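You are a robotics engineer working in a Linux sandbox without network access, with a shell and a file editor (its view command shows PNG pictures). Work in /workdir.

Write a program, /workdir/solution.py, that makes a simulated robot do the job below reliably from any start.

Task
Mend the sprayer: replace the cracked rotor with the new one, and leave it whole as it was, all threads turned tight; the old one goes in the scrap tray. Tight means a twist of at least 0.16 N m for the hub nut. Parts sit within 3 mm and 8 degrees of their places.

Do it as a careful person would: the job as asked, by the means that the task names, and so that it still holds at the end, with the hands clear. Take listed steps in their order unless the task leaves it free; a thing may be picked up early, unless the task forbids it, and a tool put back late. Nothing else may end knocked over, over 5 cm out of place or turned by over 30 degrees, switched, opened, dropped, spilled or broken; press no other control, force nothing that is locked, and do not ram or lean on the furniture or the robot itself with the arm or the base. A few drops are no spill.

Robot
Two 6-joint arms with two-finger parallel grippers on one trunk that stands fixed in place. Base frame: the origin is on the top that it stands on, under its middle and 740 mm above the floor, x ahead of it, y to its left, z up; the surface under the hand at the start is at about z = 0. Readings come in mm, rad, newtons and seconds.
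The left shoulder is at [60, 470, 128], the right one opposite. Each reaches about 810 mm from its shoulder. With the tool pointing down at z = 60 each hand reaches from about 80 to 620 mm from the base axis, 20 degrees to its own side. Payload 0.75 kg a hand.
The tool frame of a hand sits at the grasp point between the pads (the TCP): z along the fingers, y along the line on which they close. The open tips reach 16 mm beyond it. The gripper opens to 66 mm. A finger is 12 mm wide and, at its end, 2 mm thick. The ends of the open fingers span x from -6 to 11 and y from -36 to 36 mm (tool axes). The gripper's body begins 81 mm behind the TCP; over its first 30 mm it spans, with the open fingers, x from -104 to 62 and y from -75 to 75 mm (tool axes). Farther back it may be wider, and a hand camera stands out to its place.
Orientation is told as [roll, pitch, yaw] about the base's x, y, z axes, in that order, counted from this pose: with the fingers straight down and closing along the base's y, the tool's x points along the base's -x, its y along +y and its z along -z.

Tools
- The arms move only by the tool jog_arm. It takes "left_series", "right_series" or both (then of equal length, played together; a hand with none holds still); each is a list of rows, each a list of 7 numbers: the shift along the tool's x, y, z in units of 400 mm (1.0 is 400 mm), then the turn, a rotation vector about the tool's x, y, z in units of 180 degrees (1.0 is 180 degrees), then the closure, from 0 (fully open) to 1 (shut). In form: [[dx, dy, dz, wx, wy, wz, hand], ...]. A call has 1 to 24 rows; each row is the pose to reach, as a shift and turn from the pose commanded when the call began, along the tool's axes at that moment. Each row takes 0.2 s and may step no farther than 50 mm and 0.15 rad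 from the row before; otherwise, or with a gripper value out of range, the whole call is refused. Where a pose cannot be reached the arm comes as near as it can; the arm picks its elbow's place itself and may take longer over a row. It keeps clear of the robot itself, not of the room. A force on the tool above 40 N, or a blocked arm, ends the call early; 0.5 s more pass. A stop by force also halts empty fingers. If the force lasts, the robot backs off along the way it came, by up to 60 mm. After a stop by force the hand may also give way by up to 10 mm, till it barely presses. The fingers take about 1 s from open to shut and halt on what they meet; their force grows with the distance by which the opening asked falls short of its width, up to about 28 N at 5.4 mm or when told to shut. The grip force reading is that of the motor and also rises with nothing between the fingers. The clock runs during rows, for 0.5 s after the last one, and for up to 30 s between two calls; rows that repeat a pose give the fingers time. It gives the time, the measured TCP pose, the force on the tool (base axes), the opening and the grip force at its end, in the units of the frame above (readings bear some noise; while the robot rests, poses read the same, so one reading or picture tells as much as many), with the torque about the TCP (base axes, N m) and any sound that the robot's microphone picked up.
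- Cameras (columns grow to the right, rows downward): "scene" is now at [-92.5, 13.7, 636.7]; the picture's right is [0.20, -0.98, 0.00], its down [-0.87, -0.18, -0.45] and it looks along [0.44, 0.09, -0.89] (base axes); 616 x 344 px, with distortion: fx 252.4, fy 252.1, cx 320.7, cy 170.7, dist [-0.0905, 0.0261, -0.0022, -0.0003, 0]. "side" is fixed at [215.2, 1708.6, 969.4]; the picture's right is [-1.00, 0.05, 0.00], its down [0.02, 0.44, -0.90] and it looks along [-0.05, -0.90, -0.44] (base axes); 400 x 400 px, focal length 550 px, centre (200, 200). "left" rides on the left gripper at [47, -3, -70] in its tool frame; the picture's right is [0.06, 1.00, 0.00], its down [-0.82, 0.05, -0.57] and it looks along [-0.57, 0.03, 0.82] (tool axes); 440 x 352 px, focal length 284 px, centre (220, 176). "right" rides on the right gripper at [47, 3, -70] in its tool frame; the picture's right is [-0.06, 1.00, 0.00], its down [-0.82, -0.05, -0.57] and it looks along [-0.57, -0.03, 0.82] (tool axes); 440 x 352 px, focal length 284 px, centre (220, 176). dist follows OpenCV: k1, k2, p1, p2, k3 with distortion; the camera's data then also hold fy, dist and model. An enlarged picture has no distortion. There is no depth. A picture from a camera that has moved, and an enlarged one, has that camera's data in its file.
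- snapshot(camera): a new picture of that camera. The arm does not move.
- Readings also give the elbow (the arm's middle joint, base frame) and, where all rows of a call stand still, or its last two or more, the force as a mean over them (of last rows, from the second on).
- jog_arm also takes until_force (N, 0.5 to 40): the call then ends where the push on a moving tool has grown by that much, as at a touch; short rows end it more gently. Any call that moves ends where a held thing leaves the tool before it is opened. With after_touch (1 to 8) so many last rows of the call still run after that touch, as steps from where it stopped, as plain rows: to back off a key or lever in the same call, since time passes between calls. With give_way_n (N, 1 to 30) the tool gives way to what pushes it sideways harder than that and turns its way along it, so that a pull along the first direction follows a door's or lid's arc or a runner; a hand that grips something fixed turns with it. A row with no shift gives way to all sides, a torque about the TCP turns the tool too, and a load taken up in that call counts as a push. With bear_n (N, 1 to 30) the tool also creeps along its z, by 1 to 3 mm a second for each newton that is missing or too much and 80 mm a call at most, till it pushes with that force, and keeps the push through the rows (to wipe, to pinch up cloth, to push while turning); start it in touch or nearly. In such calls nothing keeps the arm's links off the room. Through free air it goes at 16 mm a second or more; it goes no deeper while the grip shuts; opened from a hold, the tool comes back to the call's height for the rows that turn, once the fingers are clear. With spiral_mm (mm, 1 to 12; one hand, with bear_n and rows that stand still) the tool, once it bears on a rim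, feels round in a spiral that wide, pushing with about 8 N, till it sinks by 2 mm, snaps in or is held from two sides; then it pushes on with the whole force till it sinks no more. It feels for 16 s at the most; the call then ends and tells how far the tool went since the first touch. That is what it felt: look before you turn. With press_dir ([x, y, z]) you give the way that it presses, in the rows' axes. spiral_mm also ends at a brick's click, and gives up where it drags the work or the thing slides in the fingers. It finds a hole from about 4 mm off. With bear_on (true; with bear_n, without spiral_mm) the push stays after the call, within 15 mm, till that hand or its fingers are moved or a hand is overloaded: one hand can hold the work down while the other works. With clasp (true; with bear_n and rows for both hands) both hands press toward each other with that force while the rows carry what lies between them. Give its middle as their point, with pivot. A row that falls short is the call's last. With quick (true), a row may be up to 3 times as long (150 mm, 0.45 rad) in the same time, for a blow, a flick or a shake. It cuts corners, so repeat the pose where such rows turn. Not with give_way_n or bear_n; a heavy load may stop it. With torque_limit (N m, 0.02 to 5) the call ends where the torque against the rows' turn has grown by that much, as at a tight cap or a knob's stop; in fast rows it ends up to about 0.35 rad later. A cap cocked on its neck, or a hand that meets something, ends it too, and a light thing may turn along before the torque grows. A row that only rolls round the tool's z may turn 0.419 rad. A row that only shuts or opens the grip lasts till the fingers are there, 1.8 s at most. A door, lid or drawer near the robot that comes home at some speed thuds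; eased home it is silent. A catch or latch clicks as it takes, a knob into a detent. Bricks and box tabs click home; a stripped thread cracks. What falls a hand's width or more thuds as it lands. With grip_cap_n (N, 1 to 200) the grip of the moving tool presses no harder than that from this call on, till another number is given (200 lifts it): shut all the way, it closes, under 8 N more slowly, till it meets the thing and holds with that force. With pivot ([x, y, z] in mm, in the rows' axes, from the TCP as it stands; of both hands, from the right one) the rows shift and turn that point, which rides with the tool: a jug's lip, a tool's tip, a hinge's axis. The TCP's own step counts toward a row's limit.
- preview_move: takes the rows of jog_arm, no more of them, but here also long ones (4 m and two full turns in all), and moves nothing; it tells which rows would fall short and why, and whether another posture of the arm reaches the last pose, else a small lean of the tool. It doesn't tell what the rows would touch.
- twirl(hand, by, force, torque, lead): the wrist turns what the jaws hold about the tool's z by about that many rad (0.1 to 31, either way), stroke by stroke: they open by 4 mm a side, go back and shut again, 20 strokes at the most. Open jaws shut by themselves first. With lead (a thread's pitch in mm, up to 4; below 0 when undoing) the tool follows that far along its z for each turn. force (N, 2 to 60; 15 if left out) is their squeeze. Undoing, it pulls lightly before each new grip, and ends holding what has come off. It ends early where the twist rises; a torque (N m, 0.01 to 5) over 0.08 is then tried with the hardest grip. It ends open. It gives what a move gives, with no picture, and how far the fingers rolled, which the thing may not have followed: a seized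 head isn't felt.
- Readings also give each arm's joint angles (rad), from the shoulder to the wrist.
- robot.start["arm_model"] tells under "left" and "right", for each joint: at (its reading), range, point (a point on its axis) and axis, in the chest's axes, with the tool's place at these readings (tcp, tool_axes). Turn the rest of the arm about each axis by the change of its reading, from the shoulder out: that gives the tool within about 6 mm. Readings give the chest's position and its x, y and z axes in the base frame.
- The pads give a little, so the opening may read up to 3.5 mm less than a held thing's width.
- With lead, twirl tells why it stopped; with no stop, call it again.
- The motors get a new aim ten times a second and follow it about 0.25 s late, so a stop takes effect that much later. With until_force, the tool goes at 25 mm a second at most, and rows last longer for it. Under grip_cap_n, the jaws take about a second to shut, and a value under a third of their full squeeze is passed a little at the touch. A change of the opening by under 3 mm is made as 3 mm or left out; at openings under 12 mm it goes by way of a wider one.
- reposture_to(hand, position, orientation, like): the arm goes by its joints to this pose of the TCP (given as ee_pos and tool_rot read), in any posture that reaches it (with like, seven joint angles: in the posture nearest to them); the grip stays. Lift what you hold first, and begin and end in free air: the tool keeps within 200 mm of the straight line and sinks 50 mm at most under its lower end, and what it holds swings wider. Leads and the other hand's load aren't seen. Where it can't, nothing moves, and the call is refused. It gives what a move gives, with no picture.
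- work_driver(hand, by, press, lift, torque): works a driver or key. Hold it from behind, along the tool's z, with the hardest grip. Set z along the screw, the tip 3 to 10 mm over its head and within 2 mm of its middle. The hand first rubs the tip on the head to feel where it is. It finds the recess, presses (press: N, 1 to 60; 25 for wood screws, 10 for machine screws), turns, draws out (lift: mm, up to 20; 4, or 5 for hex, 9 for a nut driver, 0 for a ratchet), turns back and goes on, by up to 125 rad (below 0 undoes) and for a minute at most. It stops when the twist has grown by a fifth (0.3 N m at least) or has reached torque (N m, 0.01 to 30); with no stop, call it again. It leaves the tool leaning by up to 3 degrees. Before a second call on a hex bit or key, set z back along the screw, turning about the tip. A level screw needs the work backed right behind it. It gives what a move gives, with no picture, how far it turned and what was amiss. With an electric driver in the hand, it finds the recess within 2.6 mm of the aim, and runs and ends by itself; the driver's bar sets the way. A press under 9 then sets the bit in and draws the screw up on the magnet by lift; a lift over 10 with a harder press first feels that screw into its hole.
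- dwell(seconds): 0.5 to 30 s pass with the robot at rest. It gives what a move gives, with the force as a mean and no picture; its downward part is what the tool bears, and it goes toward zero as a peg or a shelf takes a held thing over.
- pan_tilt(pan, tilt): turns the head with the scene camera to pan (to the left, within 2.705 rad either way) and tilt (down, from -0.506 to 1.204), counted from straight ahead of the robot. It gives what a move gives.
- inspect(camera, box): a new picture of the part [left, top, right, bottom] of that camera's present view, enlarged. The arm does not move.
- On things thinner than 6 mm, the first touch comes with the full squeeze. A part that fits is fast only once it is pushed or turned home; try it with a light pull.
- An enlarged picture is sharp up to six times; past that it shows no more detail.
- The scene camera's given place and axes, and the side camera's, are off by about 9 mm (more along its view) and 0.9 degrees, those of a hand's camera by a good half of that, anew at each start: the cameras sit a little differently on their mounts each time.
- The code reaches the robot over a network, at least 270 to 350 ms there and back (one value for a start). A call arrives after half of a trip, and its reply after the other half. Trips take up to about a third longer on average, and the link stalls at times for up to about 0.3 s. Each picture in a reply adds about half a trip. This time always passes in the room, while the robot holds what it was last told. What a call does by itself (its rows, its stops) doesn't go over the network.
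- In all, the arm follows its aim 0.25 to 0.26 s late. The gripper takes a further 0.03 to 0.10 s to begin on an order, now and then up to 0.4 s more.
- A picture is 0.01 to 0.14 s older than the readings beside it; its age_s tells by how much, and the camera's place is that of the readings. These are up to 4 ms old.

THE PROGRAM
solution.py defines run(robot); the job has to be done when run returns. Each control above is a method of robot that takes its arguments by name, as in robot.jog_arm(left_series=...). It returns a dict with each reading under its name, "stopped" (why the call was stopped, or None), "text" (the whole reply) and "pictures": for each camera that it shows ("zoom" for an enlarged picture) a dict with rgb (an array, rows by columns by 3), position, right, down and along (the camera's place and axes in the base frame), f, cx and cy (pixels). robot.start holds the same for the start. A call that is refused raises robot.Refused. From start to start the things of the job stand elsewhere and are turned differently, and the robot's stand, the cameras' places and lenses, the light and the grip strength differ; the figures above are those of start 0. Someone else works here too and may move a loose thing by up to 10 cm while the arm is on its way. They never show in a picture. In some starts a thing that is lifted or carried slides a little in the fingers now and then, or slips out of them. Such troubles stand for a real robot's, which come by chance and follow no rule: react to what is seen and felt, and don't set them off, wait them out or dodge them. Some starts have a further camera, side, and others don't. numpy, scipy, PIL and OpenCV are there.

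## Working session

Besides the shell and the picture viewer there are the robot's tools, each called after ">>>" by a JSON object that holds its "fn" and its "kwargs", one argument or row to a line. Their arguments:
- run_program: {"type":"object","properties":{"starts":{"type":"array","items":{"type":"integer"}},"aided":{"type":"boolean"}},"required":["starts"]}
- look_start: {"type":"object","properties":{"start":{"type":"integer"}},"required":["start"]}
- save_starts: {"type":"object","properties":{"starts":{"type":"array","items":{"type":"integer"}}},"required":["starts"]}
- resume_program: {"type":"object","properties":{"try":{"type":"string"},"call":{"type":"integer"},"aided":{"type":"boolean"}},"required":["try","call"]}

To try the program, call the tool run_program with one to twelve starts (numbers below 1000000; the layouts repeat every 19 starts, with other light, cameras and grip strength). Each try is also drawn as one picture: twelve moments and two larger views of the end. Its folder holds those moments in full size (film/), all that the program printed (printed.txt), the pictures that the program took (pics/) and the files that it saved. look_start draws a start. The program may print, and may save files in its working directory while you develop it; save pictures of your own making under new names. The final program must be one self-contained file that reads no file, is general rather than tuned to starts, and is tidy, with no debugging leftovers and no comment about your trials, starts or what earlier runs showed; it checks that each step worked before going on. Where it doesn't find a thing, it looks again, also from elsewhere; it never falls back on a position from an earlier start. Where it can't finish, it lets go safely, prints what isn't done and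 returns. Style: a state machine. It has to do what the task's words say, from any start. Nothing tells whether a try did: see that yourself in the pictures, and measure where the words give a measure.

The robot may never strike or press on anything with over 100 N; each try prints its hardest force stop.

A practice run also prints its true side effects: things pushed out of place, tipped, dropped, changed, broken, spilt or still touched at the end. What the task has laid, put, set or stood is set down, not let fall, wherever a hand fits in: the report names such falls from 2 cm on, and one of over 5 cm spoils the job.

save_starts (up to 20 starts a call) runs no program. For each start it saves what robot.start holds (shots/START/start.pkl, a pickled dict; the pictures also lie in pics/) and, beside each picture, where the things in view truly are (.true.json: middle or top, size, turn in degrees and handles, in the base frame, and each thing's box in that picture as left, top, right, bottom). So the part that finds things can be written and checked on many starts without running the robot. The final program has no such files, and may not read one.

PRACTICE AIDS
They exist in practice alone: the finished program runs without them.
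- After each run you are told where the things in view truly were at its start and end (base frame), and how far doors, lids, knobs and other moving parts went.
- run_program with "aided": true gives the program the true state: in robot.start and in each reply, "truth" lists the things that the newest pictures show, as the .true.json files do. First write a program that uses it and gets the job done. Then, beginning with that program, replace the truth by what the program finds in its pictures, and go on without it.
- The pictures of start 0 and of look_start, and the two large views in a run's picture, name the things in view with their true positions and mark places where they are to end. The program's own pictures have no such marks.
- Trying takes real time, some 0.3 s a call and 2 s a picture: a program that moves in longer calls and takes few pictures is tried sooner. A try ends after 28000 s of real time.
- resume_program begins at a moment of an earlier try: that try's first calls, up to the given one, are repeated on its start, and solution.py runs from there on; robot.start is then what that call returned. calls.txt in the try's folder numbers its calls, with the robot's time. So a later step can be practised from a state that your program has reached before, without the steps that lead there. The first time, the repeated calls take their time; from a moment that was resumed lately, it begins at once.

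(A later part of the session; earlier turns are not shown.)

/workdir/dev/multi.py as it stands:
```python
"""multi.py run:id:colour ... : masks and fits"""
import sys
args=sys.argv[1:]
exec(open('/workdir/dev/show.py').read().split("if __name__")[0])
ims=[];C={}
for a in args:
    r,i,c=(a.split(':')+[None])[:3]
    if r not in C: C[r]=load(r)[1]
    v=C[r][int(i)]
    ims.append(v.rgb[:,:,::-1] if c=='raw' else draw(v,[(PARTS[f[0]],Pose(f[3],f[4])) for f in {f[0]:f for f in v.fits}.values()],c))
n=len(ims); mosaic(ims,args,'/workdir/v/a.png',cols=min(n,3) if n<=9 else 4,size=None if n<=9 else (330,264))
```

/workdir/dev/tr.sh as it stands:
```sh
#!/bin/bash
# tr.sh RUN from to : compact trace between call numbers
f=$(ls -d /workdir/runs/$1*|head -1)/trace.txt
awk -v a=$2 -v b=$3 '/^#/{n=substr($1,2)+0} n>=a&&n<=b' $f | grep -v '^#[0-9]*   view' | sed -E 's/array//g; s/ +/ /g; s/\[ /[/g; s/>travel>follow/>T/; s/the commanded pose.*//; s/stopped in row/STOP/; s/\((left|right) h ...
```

```bash
cd /workdir && for r in 016_start1/ 016_start8; do echo == $r; grep -n "scrap tray" runs/$r/trace.txt | sed -E 's/ +/ /g' | cut -c1-170 | head -30; done; for r in 12 10 3 4; do echo == $r; tail -22 runs/016_start$r/trace.txt | sed -E 's/array//g; s/ +/ /g' | grep -v "view" | cut -c1-170; done
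```

```text
== 016_start1/
43: fit v0 scrap tray [ 322.5 -262.8 -5.8] h21 t(0.1 0.2) edged 0.91 fill 1.00 spill 0.02 seen 0.85 TRUE [330.0, -260.0, 18.0] y22.0 t0
181: fit v34 scrap tray [ 326.3 -259.2 -2.4] h21 t(0.0 0.3) edged 0.95 fill 1.00 spill 0.00 seen 0.79 TRUE [330.0, -260.0, 18.0] y22.0 t0
209: fit v39 scrap tray [ 325.2 -260. -2. ] h21 t(-0.1 -0.0) edged 0.18 fill 0.91 spill 0.51 seen 0.05 TRUE [330.0, -260.0, 18.0] y22.0 t0
212: fit v40 scrap tray [ 325.1 -257.4 -1.5] h21 t(-0.1 0.0) edged 0.93 fill 0.98 spill 0.01 seen 0.21 TRUE [330.0, -260.0, 18.0] y22.0 t0
213: fit v40 scrap tray [ 190.2 -195.7 -0.8] h111 t(-0.0 0.0) edged 0.46 fill 0.79 spill 0.01 seen 0.21 TRUE [330.0, -260.0, 18.0] y22.0 t0
214: fit v40 scrap tray [ 194. -269.2 0.1] h108 t(-0.0 -0.0) edged 0.00 fill 0.67 spill 0.00 seen 0.27 TRUE [330.0, -260.0, 18.0] y22.0 t0
217: fit v41 scrap tray [ 331.8 -255.9 4.5] h20 t(0.0 -0.0) edged 0.96 fill 0.92 spill 0.08 seen 0.27 TRUE [330.0, -260.0, 18.0] y22.0 t0
220: fit v42 scrap tray [ 332. -255.4 4.1] h22 t(0.2 0.3) edged 0.90 fill 0.95 spill 0.00 seen 0.31 TRUE [330.0, -260.0, 18.0] y22.0 t0
221: fit v42 scrap tray [ 490.5 -121.7 0.9] h69 t(-0.0 -0.1) edged 0.13 fill 0.68 spill 0.12 seen 0.23 TRUE [330.0, -260.0, 18.0] y22.0 t0
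222: fit v42 scrap tray [ 465.3 -188.4 -1.3] h70 t(-0.0 -0.0) edged 0.17 fill 0.63 spill 0.00 seen 0.30 TRUE [330.0, -260.0, 18.0] y22.0 t0
225: fit v43 scrap tray [ 332. -252.2 -0.1] h21 t(0.0 -0.1) edged 0.99 fill 0.98 spill 0.03 seen 0.01 TRUE [330.0, -260.0, 18.0] y22.0 t0
228: fit v44 scrap tray [ 323.3 -259.8 0.2] h21 t(0.1 -0.2) edged 0.95 fill 0.95 spill 0.00 seen 0.25 TRUE [330.0, -260.0, 18.0] y22.0 t0
229: fit v44 scrap tray [ 440.5 -144.2 1.1] h84 t(-0.0 0.1) edged 0.12 fill 0.60 spill 0.03 seen 0.40 TRUE [330.0, -260.0, 18.0] y22.0 t0
232: fit v45 scrap tray [ 326.5 -259.5 -2.3] h21 t(-0.0 0.0) edged 1.00 fill 0.99 spill 0.00 seen 0.43 TRUE [330.0, -260.0, 18.0] y22.0 t0
237: fit v46 scrap tray [ 329.3 -259. -4.2] h21 t(0.0 0.1) edged 0.29 fill 0.91 spill 0.52 seen 0.06 TRUE [330.0, -260.0, 18.0] y22.0 t0
240: fit v47 scrap tray [ 325.5 -257.5 -1.2] h20 t(0.0 -0.1) edged 0.93 fill 0.96 spill 0.01 seen 0.20 TRUE [330.0, -260.0, 18.0] y22.0 t0
241: fit v47 scrap tray [ 190.5 -195.8 -1.1] h110 t(-0.0 -0.0) edged 0.46 fill 0.78 spill 0.00 seen 0.21 TRUE [330.0, -260.0, 18.0] y22.0 t0
242: fit v47 scrap tray [ 194.8 -267.8 0.1] h108 t(0.0 -0.0) edged 0.00 fill 0.68 spill 0.00 seen 0.26 TRUE [330.0, -260.0, 18.0] y22.0 t0
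245: fit v48 scrap tray [ 332.1 -255.9 4.3] h20 t(0.0 -0.0) edged 0.96 fill 0.97 spill 0.09 seen 0.27 TRUE [330.0, -260.0, 18.0] y22.0 t0
246: fit v48 scrap tray [ 366.7 -107.3 0.9] h124 t(-0.0 -0.0) edged 0.16 fill 0.61 spill 0.08 seen 0.29 TRUE [330.0, -260.0, 18.0] y22.0 t0
249: fit v49 scrap tray [ 332.4 -255.2 3.8] h21 t(0.2 0.2) edged 0.90 fill 0.96 spill 0.00 seen 0.31 TRUE [330.0, -260.0, 18.0] y22.0 t0
250: fit v49 scrap tray [ 490.4 -121.8 0.2] h69 t(-0.0 0.0) edged 0.13 fill 0.70 spill 0.16 seen 0.24 TRUE [330.0, -260.0, 18.0] y22.0 t0
251: fit v49 scrap tray [ 431. -201.9 -2.4] h107 t(0.0 0.0) edged 0.25 fill 0.59 spill 0.01 seen 0.41 TRUE [330.0, -260.0, 18.0] y22.0 t0
252: fit v49 scrap tray [ 451.2 -266.5 0.9] h111 t(-0.0 0.0) edged 0.25 fill 0.68 spill 0.02 seen 0.30 TRUE [330.0, -260.0, 18.0] y22.0 t0
255: fit v50 scrap tray [ 332.3 -252.4 -0.1] h21 t(0.1 -0.1) edged 0.53 fill 0.54 spill 0.01 seen 0.01 TRUE [330.0, -260.0, 18.0] y22.0 t0
258: fit v51 scrap tray [ 323. -260. -0.4] h21 t(0.1 -0.2) edged 0.97 fill 0.99 spill 0.00 seen 0.26 TRUE [330.0, -260.0, 18.0] y22.0 t0
259: fit v51 scrap tray [ 449. -159.7 0.8] h74 t(0.0 -0.0) edged 0.10 fill 0.68 spill 0.06 seen 0.36 TRUE [330.0, -260.0, 18.0] y22.0 t0
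262: fit v52 scrap tray [ 326.5 -259.6 -2.3] h21 t(-0.0 -0.0) edged 1.00 fill 1.00 spill 0.00 seen 0.43 TRUE [330.0, -260.0, 18.0] y22.0 t0
266: fit v53 scrap tray [ 327.7 -259.5 -3.7] h21 t(0.0 0.1) edged 0.22 fill 0.92 spill 0.52 seen 0.05 TRUE [330.0, -260.0, 18.0] y22.0 t0
269: fit v54 scrap tray [ 325.1 -257.5 -1.4] h20 t(0.0 -0.0) edged 0.88 fill 0.95 spill 0.01 seen 0.19 TRUE [330.0, -260.0, 18.0] y22.0 t0
== 016_start8
45: fit v0 scrap tray [ 522.9 -240.6 -8.4] h0 t(-0.1 -0.3) edged 0.97 fill 1.00 spill 0.06 seen 0.64 TRUE [511.0, -235.0, 18.0] y1.0 t0
177: fit v34 scrap tray [ 528.9 -238.9 -6.5] h0 t(0.0 0.3) edged 0.83 fill 0.99 spill 0.10 seen 0.92 TRUE [511.0, -235.0, 18.0] y1.0 t0
232: fit v42 scrap tray [ 517.7 -241.3 -0.5] h-0 t(-0.1 -0.0) edged 0.88 fill 0.79 spill 0.20 seen 0.10 TRUE [511.0, -235.0, 18.0] y1.0 t0
236: fit v43 scrap tray [ 537.2 -248. -7.7] h-4 t(-0.1 -0.0) edged 0.26 fill 0.59 spill 0.39 seen 0.16 TRUE [511.0, -235.0, 18.0] y1.0 t0
239: fit v44 scrap tray [ 543.3 -236.4 -7.4] h0 t(0.0 -0.0) edged 0.61 fill 0.81 spill 0.16 seen 0.40 TRUE [511.0, -235.0, 18.0] y1.0 t0
243: fit v45 scrap tray [ 545. -241. -0.9] h-0 t(-0.0 -0.1) edged 0.81 fill 0.74 spill 0.19 seen 0.08 TRUE [511.0, -235.0, 18.0] y1.0 t0
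249: fit v46 scrap tray [ 541.8 -237.2 -7.2] h0 t(0.0 0.0) edged 0.60 fill 0.67 spill 0.41 seen 0.17 TRUE [511.0, -235.0, 18.0] y1.0 t0
250: fit v46 scrap tray [ 401.8 -344.7 -1.3] h90 t(-0.0 0.1) edged 0.54 fill 0.69 spill 0.00 seen 0.26 TRUE [511.0, -235.0, 18.0] y1.0 t0
253: fit v47 scrap tray [ 543.3 -240.7 -8.2] h0 t(-0.0 -0.0) edged 1.00 fill 1.00 spill 0.00 seen 0.36 TRUE [511.0, -235.0, 18.0] y1.0 t0
254: fit v47 scrap tray [ 573.7 -240.7 -7.3] h0 t(-0.0 -0.2) edged 1.00 fill 1.00 spill 0.00 seen 0.36 TRUE [511.0, -235.0, 18.0] y1.0 t0
255: fit v47 scrap tray [ 481.3 -134.8 0.4] h90 t(-0.0 -0.0) edged 0.39 fill 0.77 spill 0.10 seen 0.44 TRUE [511.0, -235.0, 18.0] y1.0 t0
256: fit v47 scrap tray [ 501.4 -240.8 -7.5] h0 t(-0.0 -0.0) edged 1.00 fill 1.00 spill 0.00 seen 0.36 TRUE [511.0, -235.0, 18.0] y1.0 t0
261: fit v49 scrap tray [ 545.3 -231.5 -7.2] h-0 t(0.0 0.0) edged 0.77 fill 1.00 spill 0.16 seen 0.02 TRUE [511.0, -235.0, 18.0] y1.0 t0
264: fit v50 scrap tray [ 543.3 -234.7 -7.7] h0 t(-0.0 0.0) edged 1.00 fill 0.96 spill 0.00 seen 0.07 TRUE [511.0, -235.0, 18.0] y1.0 t0
275: fit v54 scrap tray [ 543.3 -241.1 -0.6] h-0 t(-0.0 -0.0) edged 0.74 fill 0.76 spill 0.18 seen 0.09 TRUE [511.0, -235.0, 18.0] y1.0 t0
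281: fit v55 scrap tray [ 542.5 -237.6 -7.7] h0 t(-0.0 -0.0) edged 0.60 fill 0.68 spill 0.37 seen 0.18 TRUE [511.0, -235.0, 18.0] y1.0 t0
282: fit v55 scrap tray [ 401.7 -344.9 -1.5] h90 t(-0.0 0.0) edged 0.56 fill 0.73 spill 0.00 seen 0.25 TRUE [511.0, -235.0, 18.0] y1.0 t0
285: fit v56 scrap tray [ 543.3 -240.4 -8.2] h0 t(-0.0 -0.0) edged 1.00 fill 1.00 spill 0.00 seen 0.37 TRUE [511.0, -235.0, 18.0] y1.0 t0
286: fit v56 scrap tray [ 556.1 -240.6 -7.3] h-0 t(-0.0 -0.2) edged 1.00 fill 1.00 spill 0.00 seen 0.37 TRUE [511.0, -235.0, 18.0] y1.0 t0
287: fit v56 scrap tray [ 483.8 -240.5 -7.5] h-0 t(-0.0 -0.0) edged 1.00 fill 1.00 spill 0.00 seen 0.37 TRUE [511.0, -235.0, 18.0] y1.0 t0
288: fit v56 scrap tray [ 477.5 -134.7 -2. ] h90 t(0.0 0.0) edged 0.38 fill 0.78 spill 0.23 seen 0.42 TRUE [511.0, -235.0, 18.0] y1.0 t0
293: fit v58 scrap tray [ 524.7 -229.5 -10.3] h2 t(-0.0 -0.2) edged 0.87 fill 0.99 spill 0.07 seen 0.02 TRUE [511.0, -235.0, 18.0] y1.0 t0
296: fit v59 scrap tray [ 543.1 -231.9 -8.9] h2 t(-0.0 0.1) edged 0.96 fill 0.94 spill 0.00 seen 0.05 TRUE [511.0, -235.0, 18.0] y1.0 t0
== 12
#355 622s l tighten_nut>snug>roll n4 | [149.5 45.3 132.6] h-19 t(-1.0 -0.6) f[-1.6 -1.4 0. ] mz0.48 o36.6 q7 1.03 
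#356 624s l tighten_nut>leave_nut>release>grip n2 | [149.4 45.5 132.6] h-22 t(-0.9 -0.6) f[-0.8 0.6 -1.3] mz0.01 o56.6 q7 0.97 
#357 625s l check>grip n2 | [149.5 45.8 132.7] h-23 t(-0.8 -0.6) f[ 0.1 0.5 -1. ] mz0.03 o65.5 q7 0.96 
#358 627s l check n4 | [148.5 48.5 160.4] h-23 t(0.1 -0.2) f[ 0.2 -0.5 -2. ] mz0.01 o65.5 q7 0.97 
#359 628s l check>travel>follow n2 | [164.7 50.2 160. ] h-22 t(-0.5 -0.6) f[ 0.2 -2. 0.5] mz0.00 o65.5 q7 0.93 
#360 631s l check>travel>follow n10 | [164.2 49.5 174.9] h-89 t(0.0 -0.3) f[-0.2 3.5 -2.5] mz-0.01 o65.5 q7 -0.24 
#361 632s l check>travel>follow n2 | [123.6 46.5 173.3] h-90 t(0.0 -0.2) f[ 1.1 -5.4 1.9] mz-0.01 o65.5 q7 -0.15 
 disc v76 None
 fit v76 hub nut [145.3 49.2 110.5] h10 t(0.1 -0.0) edged 0.53 fill 0.82 spill 0.39 seen 1.00 TRUE [148.0, 50.0, 123.0] y-56.0 t0
 fit v76 new rotor [147.5 47.4 68. ] h-91 t(0.2 -0.3) edged 0.74 fill 0.95 spill 0.23 seen 0.34 TRUE [147.0, 51.0, 86.0] y-90.0 t0
#363 635s l check>grip n2 | [123.6 46.8 173.3] h-90 t(0.1 -0.1) f[ 0.5 -4.5 0.8] mz0.01 o65.5 q7 -0.15 
#364 636s l check n4 | [123.2 50.2 205.8] h-90 t(0.0 0.4) f[-0.9 0.2 -1.8] mz-0.01 o65.5 q7 -0.15 
#365 638s l check>travel>follow n2 | [125.3 45.7 179.6] h-89 t(0.3 -1.4) f[ 0.2 -1.6 1.9] mz0.02 o65.5 q7 -0.14 
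 disc v77 None
 fit v77 hub nut [148.4 43.3 106.1] h3 t(-0.1 -0.1) edged 0.68 fill 0.97 spill 0.35 seen 1.00 TRUE [148.0, 50.0, 123.0] y-56.0 t0
#367 640s l let_go>release>grip n2 | [125.2 46. 178.9] h-89 t(0.3 -1.4) f[ 0.4 -2.5 2.1] mz0.03 o65.5 q7 -0.14 
#368 641s r let_go>release>grip n2 | [ 220.6 -341.6 329.8] h90 t(-0.3 16.6) f[0.3 0.5 0.4] mz0.01 o65.9 q7 -0.81 
disc [144.6 48.4 60.5] h-90 t(0.0 0.0) cpu 30.678236789
left [ 0.2 -0.2 -0.3 -0.6 0.5 1. ] [ 4.4 0.5 -1. ] [-0. -0. 0.2] [ 3.1 1.9 -1.1 0. ] [1.02, 0.97, 118.7]
right [ 0.2 0.5 -0.5 -0.7 -2.4 -1.2] [ 1.6 -1.7 7.4] [0. 0.3 0.3] [12.6 13.9 -1.1 0. ] [1.03, 1.0, 105.03]
== 10
#354 602s l tighten_nut>snug>roll n4 | [197. 0.6 131.5] h-36 t(-0.0 0.0) f[ 0.2 -0.4 1.5] mz0.31 o36.3 q7 0.65 
#355 604s l tighten_nut>snug>roll n4 | [197. 0.6 131.4] h-38 t(-0.1 0.1) f[ 0.1 0. -0.2] mz0.28 o36.3 q7 0.60 
#356 606s l tighten_nut>snug>roll n4 | [197. 0.6 131.4] h-40 t(0.0 0.1) f[-0.9 0. 1.5] mz0.52 o36.3 q7 0.58 
#357 607s l tighten_nut>leave_nut>release>grip n2 | [196.3 0.1 131.1] h-44 t(-0.1 -0.1) f[-0.3 0.2 0.1] mz0.03 o56.1 q7 0.52 
#358 609s l check>grip n2 | [195.9 0.4 131.2] h-44 t(-0.1 0.1) f[-0.3 1.9 -0.8] mz-0.02 o66.0 q7 0.52 
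#359 610s l check n4 | [196. 2.6 158. ] h-44 t(0.6 1.2) f[-0.2 0.3 -2.4] mz0.03 o66.0 q7 0.51 
#360 613s l check>travel>follow n8 | [178.1 -0.2 163.8] h-90 t(0.2 0.1) f[ 0.2 -2.9 -1.2] mz-0.01 o66.0 q7 -0.24 
 disc v75 None
 fit v75 hub nut [196.7 0.2 110.8] h-54 t(-0.3 0.1) edged 0.46 fill 0.94 spill 0.35 seen 0.98 TRUE [198.0, 0.0, 123.0] y128.0 t0
 fit v75 hub nut [198. 1.1 110.8] h2 t(0.1 0.2) edged 0.52 fill 0.94 spill 0.36 seen 0.97 TRUE [198.0, 0.0, 123.0] y128.0 t0
#362 615s l check>grip n2 | [177.8 -0.3 164.3] h-90 t(0.3 -0.1) f[ 0.9 -3.6 0.1] mz0.03 o66.0 q7 -0.24 
#363 617s l check n4 | [178. 1. 201.1] h-90 t(0.3 -0.1) f[ 0.1 1.6 -3.6] mz-0.01 o66.0 q7 -0.24 
#364 618s l check>travel>follow n2 | [175.9 -1.5 169.8] h-90 t(0.4 -0.9) f[ 1.3 -4.3 1.1] mz0.03 o66.0 q7 -0.24 
 disc v76 None
 fit v76 hub nut [197.6 1.6 112.5] h8 t(0.1 0.1) edged 0.60 fill 0.94 spill 0.34 seen 0.98 TRUE [198.0, 0.0, 123.0] y128.0 t0
#366 620s l let_go>release>grip n2 | [176.1 -1.3 169.8] h-90 t(0.4 -0.9) f[ 1.1 -4.6 1.1] mz-0.02 o66.0 q7 -0.24 
#367 622s r let_go>release>grip n2 | [ 219.6 -341.9 329. ] h90 t(-0.4 16.4) f[-0.6 0.8 0.4] mz0.01 o66.0 q7 -0.72 
disc [194.3 -0.1 60.5] h-90 t(0.0 0.0) cpu 27.260128572
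left [ 0.1 0.4 -0.2 -0.8 1.5 0.3] [0.1 1.6 4.8] [-0.1 -0.3 0.1] [-0.8 11.5 -2.1 0. ] [1.03, 0.99, 121.48]
right [-0.2 0.5 -0.5 -1.4 -0.8 -5.4] [ 2.1 -3.5 4.7] [ 0. 0. -0.2] [ 5.9 -4.6 0.3 0.1] [1.0, 1.0, 115.61]
== 3
#347 571s l tighten_nut>snug>roll n4 | [316.2 47.7 138.5] h38 t(-1.5 0.0) f[ 4.3 -8.7 1.9] mz0.07 o36.5 q7 1.63 
#348 572s l tighten_nut>snug>roll n4 | [316.2 47.7 138.6] h35 t(-1.7 -0.1) f[ 3.9 -6.7 0.1] mz0.11 o36.5 q7 1.58 
#349 574s l tighten_nut>leave_nut>release>grip n2 | [316.1 47.7 138.7] h35 t(-1.6 -0.1) f[-1.2 1.8 0.1] mz-0.01 o56.5 q7 1.58 
#350 575s l tighten_nut>grip_nut>travel>follow n1 | [286.4 42.1 136.6] h34 t(-0.5 -0.2) f[ 2.7 -5.1 0. ] mz-0.01 o56.5 q7 1.62 
#351 580s l tighten_nut>grip_nut>travel>follow n19 | [296.2 55. 145. ] h-87 t(0.2 2.1) f[ 8. 0. -3.5] mz0.22 o57.4 q7 -0.48 
 disc v73 None
 fit v73 hub nut [308. 48.1 122.5] h46 t(0.2 0.3) edged 0.50 fill 0.81 spill 0.15 seen 0.87 TRUE [298.0, 50.0, 128.0] y47.0 t0
#353 583s l tighten_nut>grip_nut>roll n8 | [259. 34. 149.] h83 t(1.5 -0.4) f[-5.4 -5.1 -0.6] mz-0.19 o55.7 q7 2.54 
#354 585s l tighten_nut>grip_nut>settle>toward n4 | [259.8 34.1 149.4] h82 t(1.7 -0.2) f[-16.1 0.2 -3.1] mz-0.07 o54.5 q7 2.52 
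#355 587s l tighten_nut>grip_nut>settle>toward n4 | [263.7 31.4 152.1] h80 t(1.2 1.1) f[-1.3 0.4 -0.3] mz0.00 o56.5 q7 2.47 stopped in row 4 (left hand): the arm was bloc
#356 588s l tighten_nut>grip_nut>settle>toward n4 | [264.5 31. 152. ] h80 t(1.2 1.2) f[-9.7 0.2 4.2] mz-0.11 o55.7 q7 2.47 ['stops so far: 1']
#357 590s l tighten_nut>grip_nut>settle>toward n4 | [274. 26.8 151.8] h79 t(0.3 2.3) f[ -8.8 -11.6 4.9] mz-0.44 o56.0 q7 2.44 ['stops so far: 1']
#358 591s l tighten_nut>grip_nut>settle>toward n3 | [323.1 59.3 148.7] h88 t(-0.1 -1.4) f[-7.4 3. 3.7] mz-0.15 o57.7 q7 2.49 ['stops so far: 1']
#359 593s l tighten_nut>grip_nut>settle>toward n2 | [323.8 60.7 143.5] h87 t(-0.1 -1.3) f[-3.4 2.4 3.2] mz-0.12 o57.1 q7 2.48 ['stops so far: 1']
#360 594s l tighten_nut>grip_nut>close_on>grip n2 | [311.9 59.1 141.3] h85 t(1.1 -2.0) f[-12. 9.9 10. ] mz-0.28 o31.3 q7 2.45 ['stops so far: 1']
#361 596s l tighten_nut>grip_nut>close_on>release>grip n2 | [331.3 65. 141.7] h88 t(-0.7 -1.2) f[-0.1 1.4 0.2] mz0.00 o66.1 q7 2.48 ['stops so far: 1']
#362 597s l let_go>release>grip n2 | [331.3 65. 141.6] h88 t(-0.7 -1.2) f[-0.7 0.7 -0.1] mz0.04 o66.1 q7 2.48 ['stops so far: 1']
#363 598s r let_go>release>grip n2 | [ 219.6 -342.1 328.7] h89 t(-0.6 16.2) f[ 0. -0.1 0.4] mz-0.01 o66.1 q7 -0.79 ['stops so far: 1']
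disc [306.6 48.6 60.5] h-90 t(0.0 0.0) cpu 27.353419154
left [-0. 0.3 -0.5 0.1 -2.4 0. ] [ 5.6 1.1 -1.5] [ 0.2 0.1 -0.2] [ 10. -18.8 -0.2 -0. ] [0.98, 1.01, 128.83]
right [ 0.4 0.1 -0.6 -1.9 -0.7 -0.5] [-1.9 6.2 -3.1] [-0.1 -0.3 0. ] [14.3 1.3 0.5 0. ] [0.98, 1.02, 128.43]
== 4
 disc v77 None
 fit v77 hub nut [206.6 52.7 123.8] h143 t(0.3 0.2) edged 0.63 fill 0.84 spill 0.36 seen 0.83 TRUE [198.0, 50.0, 128.0] y84.0 t0
#375 670s l tighten_nut>grip_nut>roll n13 | [202.6 46.5 143. ] h83 t(-0.8 1.2) f[ 7.2 -6. 1.2] mz-0.04 o56.8 q7 2.58 
#376 672s l tighten_nut>grip_nut>settle>toward n1 | [203.9 49.6 143.4] h85 t(-0.3 0.3) f[ 6.6 -3.8 -1.2] mz-0.09 o57.1 q7 2.62 
#377 673s l tighten_nut>grip_nut>settle>toward n1 | [204.2 51. 145.4] h86 t(0.0 -0.4) f[ 5.8 2.8 -3. ] mz-0.01 o56.8 q7 2.64 
#378 674s l tighten_nut>grip_nut>settle>toward n1 | [204.2 51. 145.5] h86 t(0.0 -0.5) f[ 6.2 4.1 -3.8] mz0.04 o56.8 q7 2.64 
#379 675s l tighten_nut>grip_nut>settle>toward n1 | [204. 50.2 146.8] h86 t(-0.0 -0.3) f[ 4.4 4.5 -2.9] mz0.01 o56.8 q7 2.64 
#380 676s l tighten_nut>grip_nut>settle>toward n1 | [203.9 49.9 146.7] h86 t(-0.0 -0.3) f[ 5. 5.1 -3.3] mz0.06 o56.8 q7 2.64 
#381 677s l tighten_nut>grip_nut>settle>toward n1 | [203.5 48.3 146.6] h86 t(-0.1 0.1) f[ 6.6 -2.1 -0.9] mz0.01 o56.8 q7 2.64 
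#382 679s l tighten_nut>grip_nut>close_on>grip n2 | [209.1 48.8 147.1] h86 t(-0.7 0.6) f[10.5 -2. 0.5] mz-0.04 o39.6 q7 2.63 
#383 684s l tighten_nut>roll n13 bear_,torqu | [210.3 49.6 143.7] h145 t(0.1 1.0) f[8.9 1.7 3.7] mz0.03 o39.6 q7 -2.55 
#384 686s l tighten_nut>leave_nut>release>grip n2 | [202.2 47.3 143.2] h143 t(0.3 0.4) f[4.7 1.7 3.3] mz-0.03 o56.4 q7 -2.57 
 disc v78 None
 fit v78 hub nut [210.4 52.1 125.5] h166 t(-0.0 0.3) edged 0.48 fill 0.84 spill 0.40 seen 0.81 TRUE [198.0, 50.0, 127.0] y71.0 t0
 fit v78 hub nut [210. 50.6 127.2] h-53 t(0.1 -0.1) edged 0.46 fill 0.79 spill 0.17 seen 0.82 TRUE [198.0, 50.0, 127.0] y71.0 t0
#386 688s l let_go>release>grip n2 | [197.9 45.9 142.8] h142 t(0.4 0.2) f[3.9 0.4 5.5] mz-0.03 o66.0 q7 -2.57 
#387 690s r let_go>release>grip n2 | [ 220.1 -341. 327.8] h90 t(0.1 16.3) f[ 0.5 0.2 -0.9] mz0.03 o65.7 q7 -0.76 
disc [202.2 47.9 60.5] h-90 t(0.0 0.0) cpu 29.922355051
left [ 0.2 0.1 -0.7 -0.1 -1.2 1.1] [ 2.4 0.8 -4.3] [0.1 0.1 0. ] [ 7.6 -12.3 -0.8 0. ] [0.97, 1.0, 110.55]
right [-0.1 -0.1 -0.2 -0. 0.4 -1. ] [ 1.9 -0.7 -4.8] [-0.3 0.2 0.1] [-3.4 -5.2 -1.2 0. ] [0.97, 0.97, 114.39]
```

```bash
cd /workdir && for r in 3 4; do echo == $r; grep -E "disc v|fit v.*(hub nut)" runs/016_start$r/trace.txt | sed -E 's/array//g; s/ +/ /g; s/\[ /[/g' | cut -c1-150 | tail -42; done
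```

```text
== 3
 disc v30 (([0.1, 0.1, 0. ]), ([0., 0., 0.]))
 disc v31 (([-0.2, -0.3, 0.1]), ([-0., -0., -0.]))
 disc v35 (([-0. , 0.4, -0.3]), ([0., -0., -0.]))
 disc v36 (([-0.2, -0.2, -0.1]), ([-0., -0., 0.]))
 disc v37 (([-0.2, -0.1, -0.3]), ([-0., 0., 0.]))
 disc v38 (([0.1, 0.3, 0.4]), ([0.1, -0.2, -0.1]))
 disc v46 (([0.1, -0. , -0.1]), ([-0.1, -0.1, 0. ]))
 disc v47 (([-0. , 0.1, -0.1]), ([-0. , 0.1, 0. ]))
 disc v48 (([-0.1, 0.1, -0.2]), ([0.1, -0. , 0. ]))
 disc v49 (([0.1, 0.3, 0.2]), ([0.1, 0. , -0. ]))
 disc v50 (([0.2, -0.5, -0. ]), ([0., -0., -0.]))
 disc v55 (([-0.7, -1. , 0.1]), ([-0.1, -0.1, 0. ]))
 disc v56 (([-0.3, 0.3, 0.2]), ([-0.1, -0. , -0. ]))
 disc v57 (([0.3, -0.1, -0.3]), ([0. , 0.1, 0. ]))
 disc v58 (([-0.2, 0.2, -0.2]), ([0.1, -0. , 0. ]))
 disc v59 (([0.1, -0.4, 0.2]), ([-0., -0., -0.]))
 fit v60 hub nut [297.5 330. -0.2] h66 t(0.2 0.1) edged 0.91 fill 0.90 spill 0.00 seen 1.00 TRUE [287.0, 333.0, 14.0] y127.0 t0
 fit v61 hub nut [297.7 329.7 -0.7] h66 t(0.2 0.0) edged 0.92 fill 0.88 spill 0.00 seen 1.00 TRUE [287.0, 333.0, 14.0] y127.0 t0
 fit v62 hub nut [297.7 329.3 -0.9] h66 t(0.2 0.1) edged 0.88 fill 0.90 spill 0.00 seen 1.00 TRUE [287.0, 333.0, 14.0] y127.0 t0
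 fit v63 hub nut [298.7 329.2 50.7] h-114 t(-0.2 0.4) edged 0.99 fill 0.93 spill 0.00 seen 0.93 hold [-0.6 0.1 23.3] TRUE [288.0, 332.0, 65.0] y127.0 
 disc v64 (([1. , -0.6, 0.1]), ([0.1, -0. , 0. ]))
 fit v64 hub nut [309.6 49.2 144.4] h66 t(-0.8 -0.2) edged 0.78 fill 0.98 spill 0.27 seen 0.94 hold [-1.5 0.6 23.4] TRUE [301.0, 51.0, 158.0] y-54.0 t
 disc v65 (([-0.1, 0.2, -0.2]), ([0., -0., -0.]))
 fit v65 hub nut [306.6 47.6 130.8] h66 t(-0.3 -0.4) edged 0.85 fill 0.98 spill 0.06 seen 0.93 hold [-1.3 0.7 23.4] TRUE [298.0, 49.0, 145.0] y-54.0 t
 disc v66 (([0. , 0.1, 0.2]), ([0., 0., 0.]))
 fit v66 hub nut [305.9 50.2 123.7] h65 t(0.1 -0.3) edged 0.87 fill 0.98 spill 0.01 seen 0.94 hold [-1.7 0.7 23.1] TRUE [297.0, 52.0, 138.0] y-54.0 t0
 disc v67 (([-0.1, -0.4, 0.1]), ([0.1, 0. , -0. ]))
 fit v67 hub nut [306.7 48.9 117.2] h67 t(-0.4 -0.1) edged 0.90 fill 0.99 spill 0.04 seen 0.95 hold [-3.3 0.5 24.3] TRUE [298.0, 50.0, 132.0] y-53.0 t
 disc v68 (([0.9, 0.4, 0.4]), ([0.1, 0. , 0. ]))
 fit v68 hub nut [306.6 48.3 116.8] h129 t(-0.2 0.2) edged 0.93 fill 0.99 spill 0.00 seen 1.00 TRUE [298.0, 50.0, 131.0] y9.0 t0
 disc v69 (([0.4, -1.1, 1.2]), ([0.3, -0.2, 0.1]))
 fit v69 hub nut [306.3 47.9 115.8] h134 t(-0.4 0.3) edged 0.93 fill 0.99 spill 0.00 seen 1.00 TRUE [298.0, 50.0, 129.0] y74.0 t0
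 disc v70 (([1.2, -3.9, 4.1]), ([1. , -0.5, 0.2]))
 fit v70 hub nut [304.7 46.3 114.7] h142 t(0.2 0.0) edged 0.72 fill 0.99 spill 0.03 seen 1.00 TRUE [298.0, 50.0, 128.0] y141.0 t0
 disc v71 None
 fit v71 hub nut [306.3 54.7 128.4] h-1 t(0.2 -0.1) edged 0.46 fill 0.71 spill 0.29 seen 0.85 TRUE [298.0, 50.0, 128.0] y4.0 t0
 fit v71 hub nut [308.5 41.4 116.2] h-4 t(-0.1 -0.2) edged 0.39 fill 0.90 spill 0.23 seen 0.93 TRUE [298.0, 50.0, 128.0] y4.0 t0
 disc v72 None
 fit v72 hub nut [305.8 49. 116.2] h5 t(0.0 -0.0) edged 0.31 fill 0.71 spill 0.59 seen 0.97 TRUE [298.0, 50.0, 128.0] y-11.0 t0
 fit v72 hub nut [310.3 42.1 116.3] h-13 t(0.2 0.0) edged 0.62 fill 0.92 spill 0.19 seen 0.92 TRUE [298.0, 50.0, 128.0] y-11.0 t0
 disc v73 None
 fit v73 hub nut [308. 48.1 122.5] h46 t(0.2 0.3) edged 0.50 fill 0.81 spill 0.15 seen 0.87 TRUE [298.0, 50.0, 128.0] y47.0 t0
== 4
 disc v50 (([0.7, -0.1, 0.4]), ([0. , -0.1, 0.1]))
 disc v55 (([-0. , -0.1, -0.2]), ([-0. , 0.1, -0. ]))
 disc v56 (([0.1, 0.2, 0.3]), ([-0., 0., -0.]))
 disc v57 (([-0.2, -0. , -0.3]), ([0.1, 0. , -0. ]))
 disc v58 (([-0. , -0. , 0.1]), ([-0., -0., -0.]))
 disc v59 (([0.3, -0. , -0. ]), ([0. , -0. , 0.1]))
 fit v60 hub nut [248.2 238.4 1.5] h-155 t(0.0 -0.1) edged 0.87 fill 0.92 spill 0.00 seen 1.00 TRUE [242.0, 241.0, 14.0] y-95.0 t0
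 fit v61 hub nut [248.6 238.5 1.5] h-155 t(-0.0 -0.0) edged 0.95 fill 0.94 spill 0.00 seen 1.00 TRUE [242.0, 241.0, 14.0] y-95.0 t0
 fit v62 hub nut [248.6 238.6 1. ] h-155 t(0.0 -0.0) edged 0.93 fill 0.93 spill 0.00 seen 1.00 TRUE [242.0, 241.0, 14.0] y-95.0 t0
 fit v63 hub nut [249.3 237.6 52.2] h-96 t(-0.2 -0.1) edged 0.95 fill 0.96 spill 0.00 seen 0.93 hold [-1.2 -0.1 23.6] TRUE [243.0, 240.0, 65.0] y-96.0
 disc v64 (([-0.6, 1.4, 0.2]), ([0.2, -0.2, -0. ]))
 fit v64 hub nut [205.6 50.2 143.7] h73 t(-1.0 0.3) edged 0.84 fill 0.99 spill 0.26 seen 0.92 hold [-0.2 -1.1 23.4] TRUE [201.0, 53.0, 158.0] y74.0 t1
 disc v65 (([-0.2, -0.2, 0. ]), ([-0., 0., -0.]))
 fit v65 hub nut [201. 47.4 128.7] h73 t(-0.3 0.2) edged 0.88 fill 0.98 spill 0.02 seen 0.92 hold [-0.1 -0.4 23.8] TRUE [197.0, 50.0, 143.0] y74.0 t0
 disc v66 (([0.1, -0.1, 0.4]), ([0., -0., -0.]))
 fit v66 hub nut [202.8 47.9 123.9] h72 t(0.3 -0.6) edged 0.90 fill 0.98 spill 0.04 seen 0.93 hold [-0.6 -0.7 24.1] TRUE [199.0, 50.0, 138.0] y73.0 t1
 disc v67 (([-0.2, -0.2, 0.1]), ([0., 0., 0.]))
 fit v67 hub nut [202.6 48.5 117.8] h71 t(0.9 -2.2) edged 0.87 fill 0.99 spill 0.09 seen 0.94 hold [-2.9 -0.6 25.4] TRUE [198.0, 50.0, 133.0] y72.0 t4
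 disc v68 (([0.8, -1. , 0.4]), ([0.3, 0.6, 0.1]))
 fit v68 hub nut [202.7 47.6 116.7] h134 t(-0.0 -0.1) edged 0.94 fill 0.95 spill 0.00 seen 1.00 TRUE [198.0, 50.0, 131.0] y134.0 t0
 disc v69 (([0.9, -0.9, 1.7]), ([0.1, 0.1, -0. ]))
 fit v69 hub nut [202.7 47.5 115.2] h137 t(-0.0 -0.2) edged 0.92 fill 0.98 spill 0.00 seen 1.00 TRUE [198.0, 50.0, 130.0] y-163.0 t0
 disc v70 (([3.7, -3.1, 4.8]), ([0.5, 0.6, 0. ]))
 fit v70 hub nut [203. 47.1 113.2] h142 t(0.1 -0.6) edged 0.91 fill 0.93 spill 0.00 seen 1.00 TRUE [198.0, 50.0, 128.0] y-98.0 t0
 disc v71 (([3. , 5. , 14.8]), ([0.5, -3.9, 0.4]))
 fit v71 hub nut [199.7 46.1 114.2] h-153 t(-0.7 0.4) edged 0.73 fill 0.97 spill 0.18 seen 0.99 TRUE [198.0, 50.0, 127.0] y26.0 t0
 disc v72 None
 fit v72 hub nut [203.8 53.2 122.6] h151 t(-0.1 0.2) edged 0.52 fill 0.87 spill 0.10 seen 0.91 TRUE [198.0, 50.0, 127.0] y26.0 t0
 disc v73 None
 fit v73 hub nut [206.3 52.7 123.9] h143 t(0.1 0.1) edged 0.60 fill 0.83 spill 0.34 seen 0.84 TRUE [198.0, 50.0, 127.0] y26.0 t0
 disc v74 None
 fit v74 hub nut [210.7 51.4 127.4] h153 t(-0.1 0.1) edged 0.37 fill 0.80 spill 0.27 seen 0.81 TRUE [198.0, 50.0, 127.0] y-14.0 t0
 fit v74 hub nut [210.7 51.7 127.2] h-25 t(-0.3 -0.1) edged 0.39 fill 0.81 spill 0.30 seen 0.81 TRUE [198.0, 50.0, 127.0] y-14.0 t0
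 disc v75 None
 fit v75 hub nut [205.3 52.8 122.3] h169 t(0.2 0.6) edged 0.55 fill 0.85 spill 0.24 seen 0.86 TRUE [198.0, 50.0, 127.0] y-14.0 t0
 disc v76 None
 fit v76 hub nut [206.6 52.8 123.8] h-168 t(0.1 0.4) edged 0.60 fill 0.83 spill 0.40 seen 0.84 TRUE [198.0, 50.0, 127.0] y72.0 t0
 disc v77 None
 fit v77 hub nut [206.6 52.7 123.8] h143 t(0.3 0.2) edged 0.63 fill 0.84 spill 0.36 seen 0.83 TRUE [198.0, 50.0, 128.0] y84.0 t0
 disc v78 None
 fit v78 hub nut [210.4 52.1 125.5] h166 t(-0.0 0.3) edged 0.48 fill 0.84 spill 0.40 seen 0.81 TRUE [198.0, 50.0, 127.0] y71.0 t0
 fit v78 hub nut [210. 50.6 127.2] h-53 t(0.1 -0.1) edged 0.46 fill 0.79 spill 0.17 seen 0.82 TRUE [198.0, 50.0, 127.0] y71.0 t0
```

```bash
cd /workdir && python3 dev/multi.py 016_start3:68:raw 016_start3:70:raw 016_start3:72:dark 016_start4:74:raw 016_start4:77:dark 016_start12:76:dark 016_start10:75:dark 016_start10:75:raw 016_start12:74:raw
```

```text
(no output)
```

View /workdir/v/a.png

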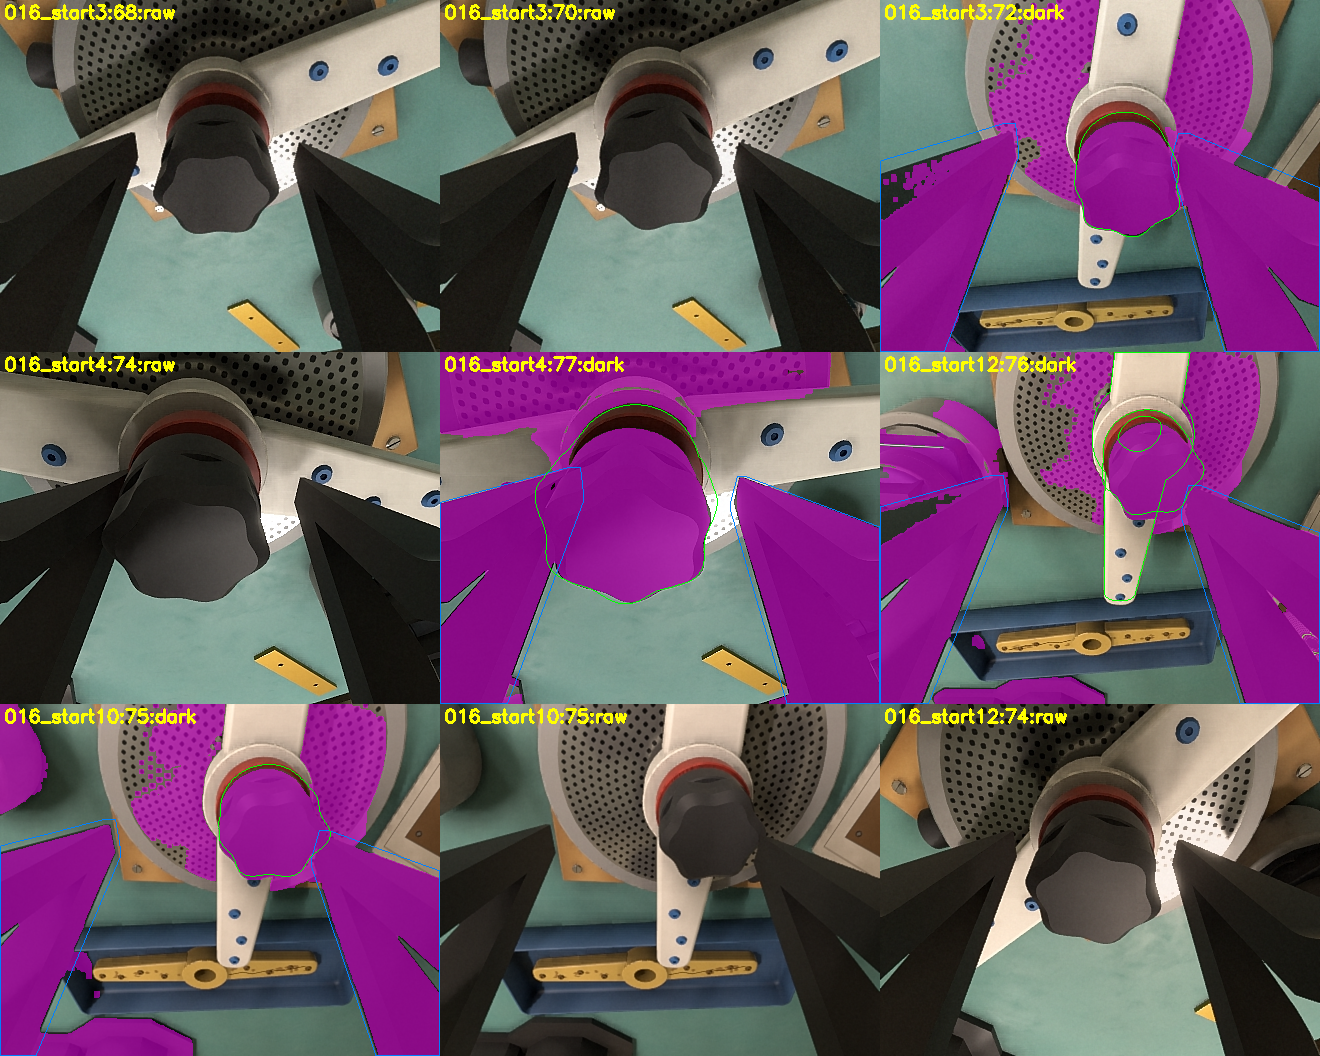

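```bash
cd /workdir && python3 dev/multi.py 016_start1/:39:blue 016_start1/:39:raw 016_start1/:40:blue 016_start1/:41:blue 016_start1/:34:blue 016_start8:42:blue 016_start8:43:blue 016_start8:44:blue 016_start8:34:blue; tail -3 runs/016_start8/trace.txt; tail -3 runs/016_start1/trace.txt;  dev/tr.sh 016_start8 135 175 | grep -v "disc v"
```

```text
disc [396.5  46.   60.5] h-90 t(0.0 0.0) cpu 28.04263652
left [-0.5 -0.2  0.2  2.4 -0.3  0.1] [ 1.4 -0.3 -6.5] [ 0.3 -0.1  0.2] [-13.5  -9.1  -1.8  -0. ] [0.92, 1.04, 125.23]
right [ 0.4  0.5 -0.9 -4.8  0.8 -5.3] [-1.8  4.7  7.6] [-0.5  0.1  0.4] [ 16.8 -11.3   0.4   0.1] [0.93, 1.08, 138.97]
disc [393.6  48.1  60.5] h-90 t(0.0 0.0) cpu 44.520348366
left [ 0.   0.  -0.4  0.5  1.2  0.9] [-0.3 -3.3 -0.8] [-0.2  0.1  0.2] [-6.6  6.  -0.6  0. ] [0.98, 1.01, 118.16]
right [ 0.2  2.2 -4.7 -1.7  3.9 -1.9] [-1.5  0.2 -7.9] [ 0.3  0.6 -0.1] [  3.9 -10.4   4.1   0. ] [0.97, 1.02, 123.22]
#135 247s r scrap_old_rotor>approach>T n5 | [457.3 -145.2 240.9] h159 t(0.3 22.7) f[-4.4 -5.2 -2.4] mz0.07 o65.9 q7 -1.90
#136 251s r scrap_old_rotor>approach>T n17 | [458.9 -142.8 143.3] h91 t(0.6 -22.0) f[5.1 3.8 0. ] mz0.03 o65.9 q7 -1.02
#137 254s r scrap_old_rotor>approach>T n9 | [393.2 45.4 152.3] h90 t(-0.4 -22.6) f[-4.7 -5.6 -2.3] mz-0.02 o65.9 q7 -0.57
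 fit v35 cracked rotor [395.2 46.6 74.6] h-90 t(0.2 0.4) edged 0.89 fill 0.99 spill 0.00 seen 0.47 TRUE [397.0, 50.0, 86.0] y-90.0 t0
#139 256s r scrap_old_rotor>approach>toward n5 until | [393.7 48.7 118.5] h90 t(0.1 -22.6) f[4.2 3.6 1.2] mz0.06 o65.9 q7 -0.60
#140 257s r scrap_old_rotor>settle>toward n1 | [394.2 46.9 108.3] h90 t(0.4 -22.2) f[5. 7.3 0.3] mz0.03 o65.9 q7 -0.60
#141 258s r scrap_old_rotor>settle>toward n1 | [395.2 45.8 112.9] h90 t(0.5 -22.3) f[4.4 5.3 -0.5] mz0.04 o65.9 q7 -0.60
#142 260s r scrap_old_rotor>settle>toward n1 | [395.5 45.9 117.6] h89 t(0.3 -22.6) f[1. 2.7 -2. ] mz0.02 o65.9 q7 -0.59
 fit v36 cracked rotor [395.4 46.3 74.7] h-90 t(-0.2 0.4) edged 0.71 fill 0.97 spill 0.00 seen 0.50 TRUE [397.0, 50.0, 86.0] y-90.0 t0
#144 262s r scrap_old_rotor>approach>toward n4 until | [395.7 46.1 103.2] h90 t(-0.3 -23.0) f[5.7 7.9 0.1] mz0.06 o65.9 q7 -0.62
#145 263s r scrap_old_rotor>settle>toward n1 | [395.5 45.9 99.4] h90 t(-0.4 -23.1) f[5.6 7.2 -0.8] mz0.05 o65.9 q7 -0.62
#146 264s r scrap_old_rotor>settle>toward n1 | [394.8 46.6 99.2] h90 t(-0.3 -23.4) f[3.2 3.6 -0.3] mz-0.01 o65.9 q7 -0.63
#147 265s r scrap_old_rotor>settle>toward n1 | [393.7 46.9 99.5] h90 t(-0.0 -23.5) f[-1.4 -1.8 -1.5] mz-0.05 o65.9 q7 -0.63
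#148 266s r scrap_old_rotor>settle>toward n1 | [393.4 47. 102.5] h90 t(0.2 -23.5) f[-1.2 -2. -0.4] mz0.05 o65.9 q7 -0.62
#149 268s r scrap_old_rotor>settle>toward n1 | [395.4 46.6 102.7] h90 t(-0.2 -23.3) f[-3.3 -4.3 0.1] mz0.02 o65.9 q7 -0.62
#150 269s r scrap_old_rotor>settle>toward n1 | [396.2 46.9 99.5] h90 t(-0.5 -23.3) f[1.1 2.1 1.7] mz0.06 o65.9 q7 -0.63
 fit v37 cracked rotor [395.4 46.6 74.9] h-90 t(-0.1 0.5) edged 0.45 fill 0.96 spill 0.32 seen 0.44 TRUE [397.0, 50.0, 86.0] y-90.0 t0
 fit v37 cracked rotor [395.5 46.7 74.8] h90 t(0.1 -0.5) edged 0.45 fill 0.96 spill 0.32 seen 0.44 TRUE [397.0, 50.0, 86.0] y-90.0 t0
#152 272s r scrap_old_rotor>take>approach n6 | [400.7 43.6 151.6] h89 t(-0.2 -22.7) f[-5.2 -6.5 -1.9] mz-0.02 o65.9 q7 -0.56 
#153 273s r scrap_old_rotor>approach>T n1 | [400. 44.2 150.6] h89 t(0.0 -22.9) f[3.3 3.9 0.9] mz-0.03 o65.9 q7 -0.57
 fit v38 cracked rotor [395.3 45.9 75.1] h-90 t(0.2 0.3) edged 0.88 fill 0.99 spill 0.01 seen 0.50 TRUE [397.0, 50.0, 86.0] y-90.0 t0
#155 276s r scrap_old_rotor>approach>toward n5 until | [390.9 48.4 111.6] h90 t(0.6 -21.8) f[6.5 8.1 1.6] mz0.01 o65.9 q7 -0.60
#156 277s r scrap_old_rotor>settle>toward n1 | [392.2 47.5 118.4] h90 t(0.0 -22.5) f[6.8 7.7 0.9] mz0.05 o65.9 q7 -0.60
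#157 278s r scrap_old_rotor>settle>toward n1 | [395. 45.5 117.9] h90 t(0.1 -22.9) f[6.7 8.8 1.5] mz0.00 o65.9 q7 -0.61
 fit v39 cracked rotor [395.4 46.4 74.6] h-90 t(-0.0 0.5) edged 0.68 fill 0.97 spill 0.00 seen 0.49 TRUE [397.0, 50.0, 86.0] y-90.0 t0
#159 280s r scrap_old_rotor>approach>toward n4 until | [395.1 46.4 102.6] h90 t(-0.1 -23.3) f[5.9 6.5 1. ] mz0.02 o65.9 q7 -0.63
#160 281s r scrap_old_rotor>settle>toward n1 | [395.5 46.3 100.5] h90 t(0.0 -23.3) f[5.3 4.6 1.7] mz0.06 o65.9 q7 -0.62
#161 282s r scrap_old_rotor>settle>toward n1 | [395.2 46.6 97.1] h90 t(-0.1 -23.3) f[5. 5.6 -0.2] mz0.00 o65.9 q7 -0.62
 fit v40 cracked rotor [395.5 46.8 74.8] h-90 t(-0.1 0.6) edged 0.64 fill 0.96 spill 0.24 seen 0.43 TRUE [397.0, 50.0, 86.0] y-90.0 t0
#163 285s r scrap_old_rotor>close_on>grip n2 | [395.1 45.9 96.6] h90 t(-0.4 -23.0) f[4.4 4.7 -0.1] mz0.02 o51.1 q7 -0.62
#164 286s r scrap_old_rotor>lift>toward n5 | [395.4 44.9 112.8] h90 t(-0.2 -22.9) f[0.1 -0.3 -3.7] mz0.01 o51.1 q7 -0.61
#165 288s r scrap_old_rotor>lift>toward n5 | [395. 44.3 135.4] h90 t(-0.1 -22.9) f[-2.6 -4.6 -2.8] mz-0.04 o51.1 q7 -0.59
#166 290s r scrap_old_rotor>lift>toward n5 | [396.8 45.4 164.6] h90 t(-1.0 -23.7) f[-5.9 -7.1 -2.5] mz-0.02 o51.1 q7 -0.56
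 fit v41 cracked rotor [397.6 48.2 142.7] h-92 t(0.8 1.3) edged 0.50 fill 0.97 spill 0.32 seen 0.70 hold [6.8 -0.4 21.4] TRUE [399.0, 50.0, 154.0] y-92.0 t1
#168 294s r scrap_old_rotor>T n12 | [511.6 -232.5 153.9] h89 t(-0.2 -23.8) f[7. 2.6 -1.6] mz-0.09 o51.1 q7 -1.20 
#169 298s r scrap_old_rotor>T n14 | [504.9 -233.8 93.4] h1 t(0.5 -22.5) f[-3.9 -2.5 -1.1] mz-0.04 o51.1 q7 0.76 
#170 299s r scrap_old_rotor>T n1 | [524.5 -238.9 94.4] h1 t(0.1 -22.4) f[-4.7 -2.7 -1. ] mz0.05 o51.1 q7 0.71 
 fit v42 cracked rotor [525.2 -240.1 72.8] h179 t(-0.5 -0.6) edged 0.52 fill 0.98 spill 0.32 seen 0.70 hold [7.7 -1.3 20.3] TRUE [527.0, -235.0, 82.0] y-180.0 t1
 fit v42 scrap tray [517.7 -241.3 -0.5] h-0 t(-0.1 -0.0) edged 0.88 fill 0.79 spill 0.20 seen 0.10 TRUE [511.0, -235.0, 18.0] y1.0 t0
#172 305s r scrap_old_rotor>find>T n22 | [530.2 -239.3 191.6] h116 t(1.2 10.4) f[-1.6 -1. -1.7] mz0.02 o51.1 q7 -1.48 
#173 307s r scrap_old_rotor>find>T n8 | [533.6 -238.6 228. ] h158 t(0.9 21.8) f[7.7 3.9 0.9] mz0.00 o51.1 q7 -2.13 
 fit v43 scrap tray [537.2 -248. -7.7] h-4 t(-0.1 -0.0) edged 0.26 fill 0.59 spill 0.39 seen 0.16 TRUE [511.0, -235.0, 18.0] y1.0 t0
#175 312s r scrap_old_rotor>find>T n14 | [528.8 -238.9 198.7] h91 t(0.1 0.2) f[10.6 4.9 2.8] mz0.00 o51.1 q7 -1.04 Traceback (most recent call last):
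  File "/workdir/dev/multi.py", line 8, in <module>
    if r not in C: C[r]=load(r)[1]
                        ~~~~^^^
  File "<string>", line 11, in load
FileNotFoundError: [Errno 2] No such file or directory: '/workdir/runs/016_start1/film/log.pkl'
```

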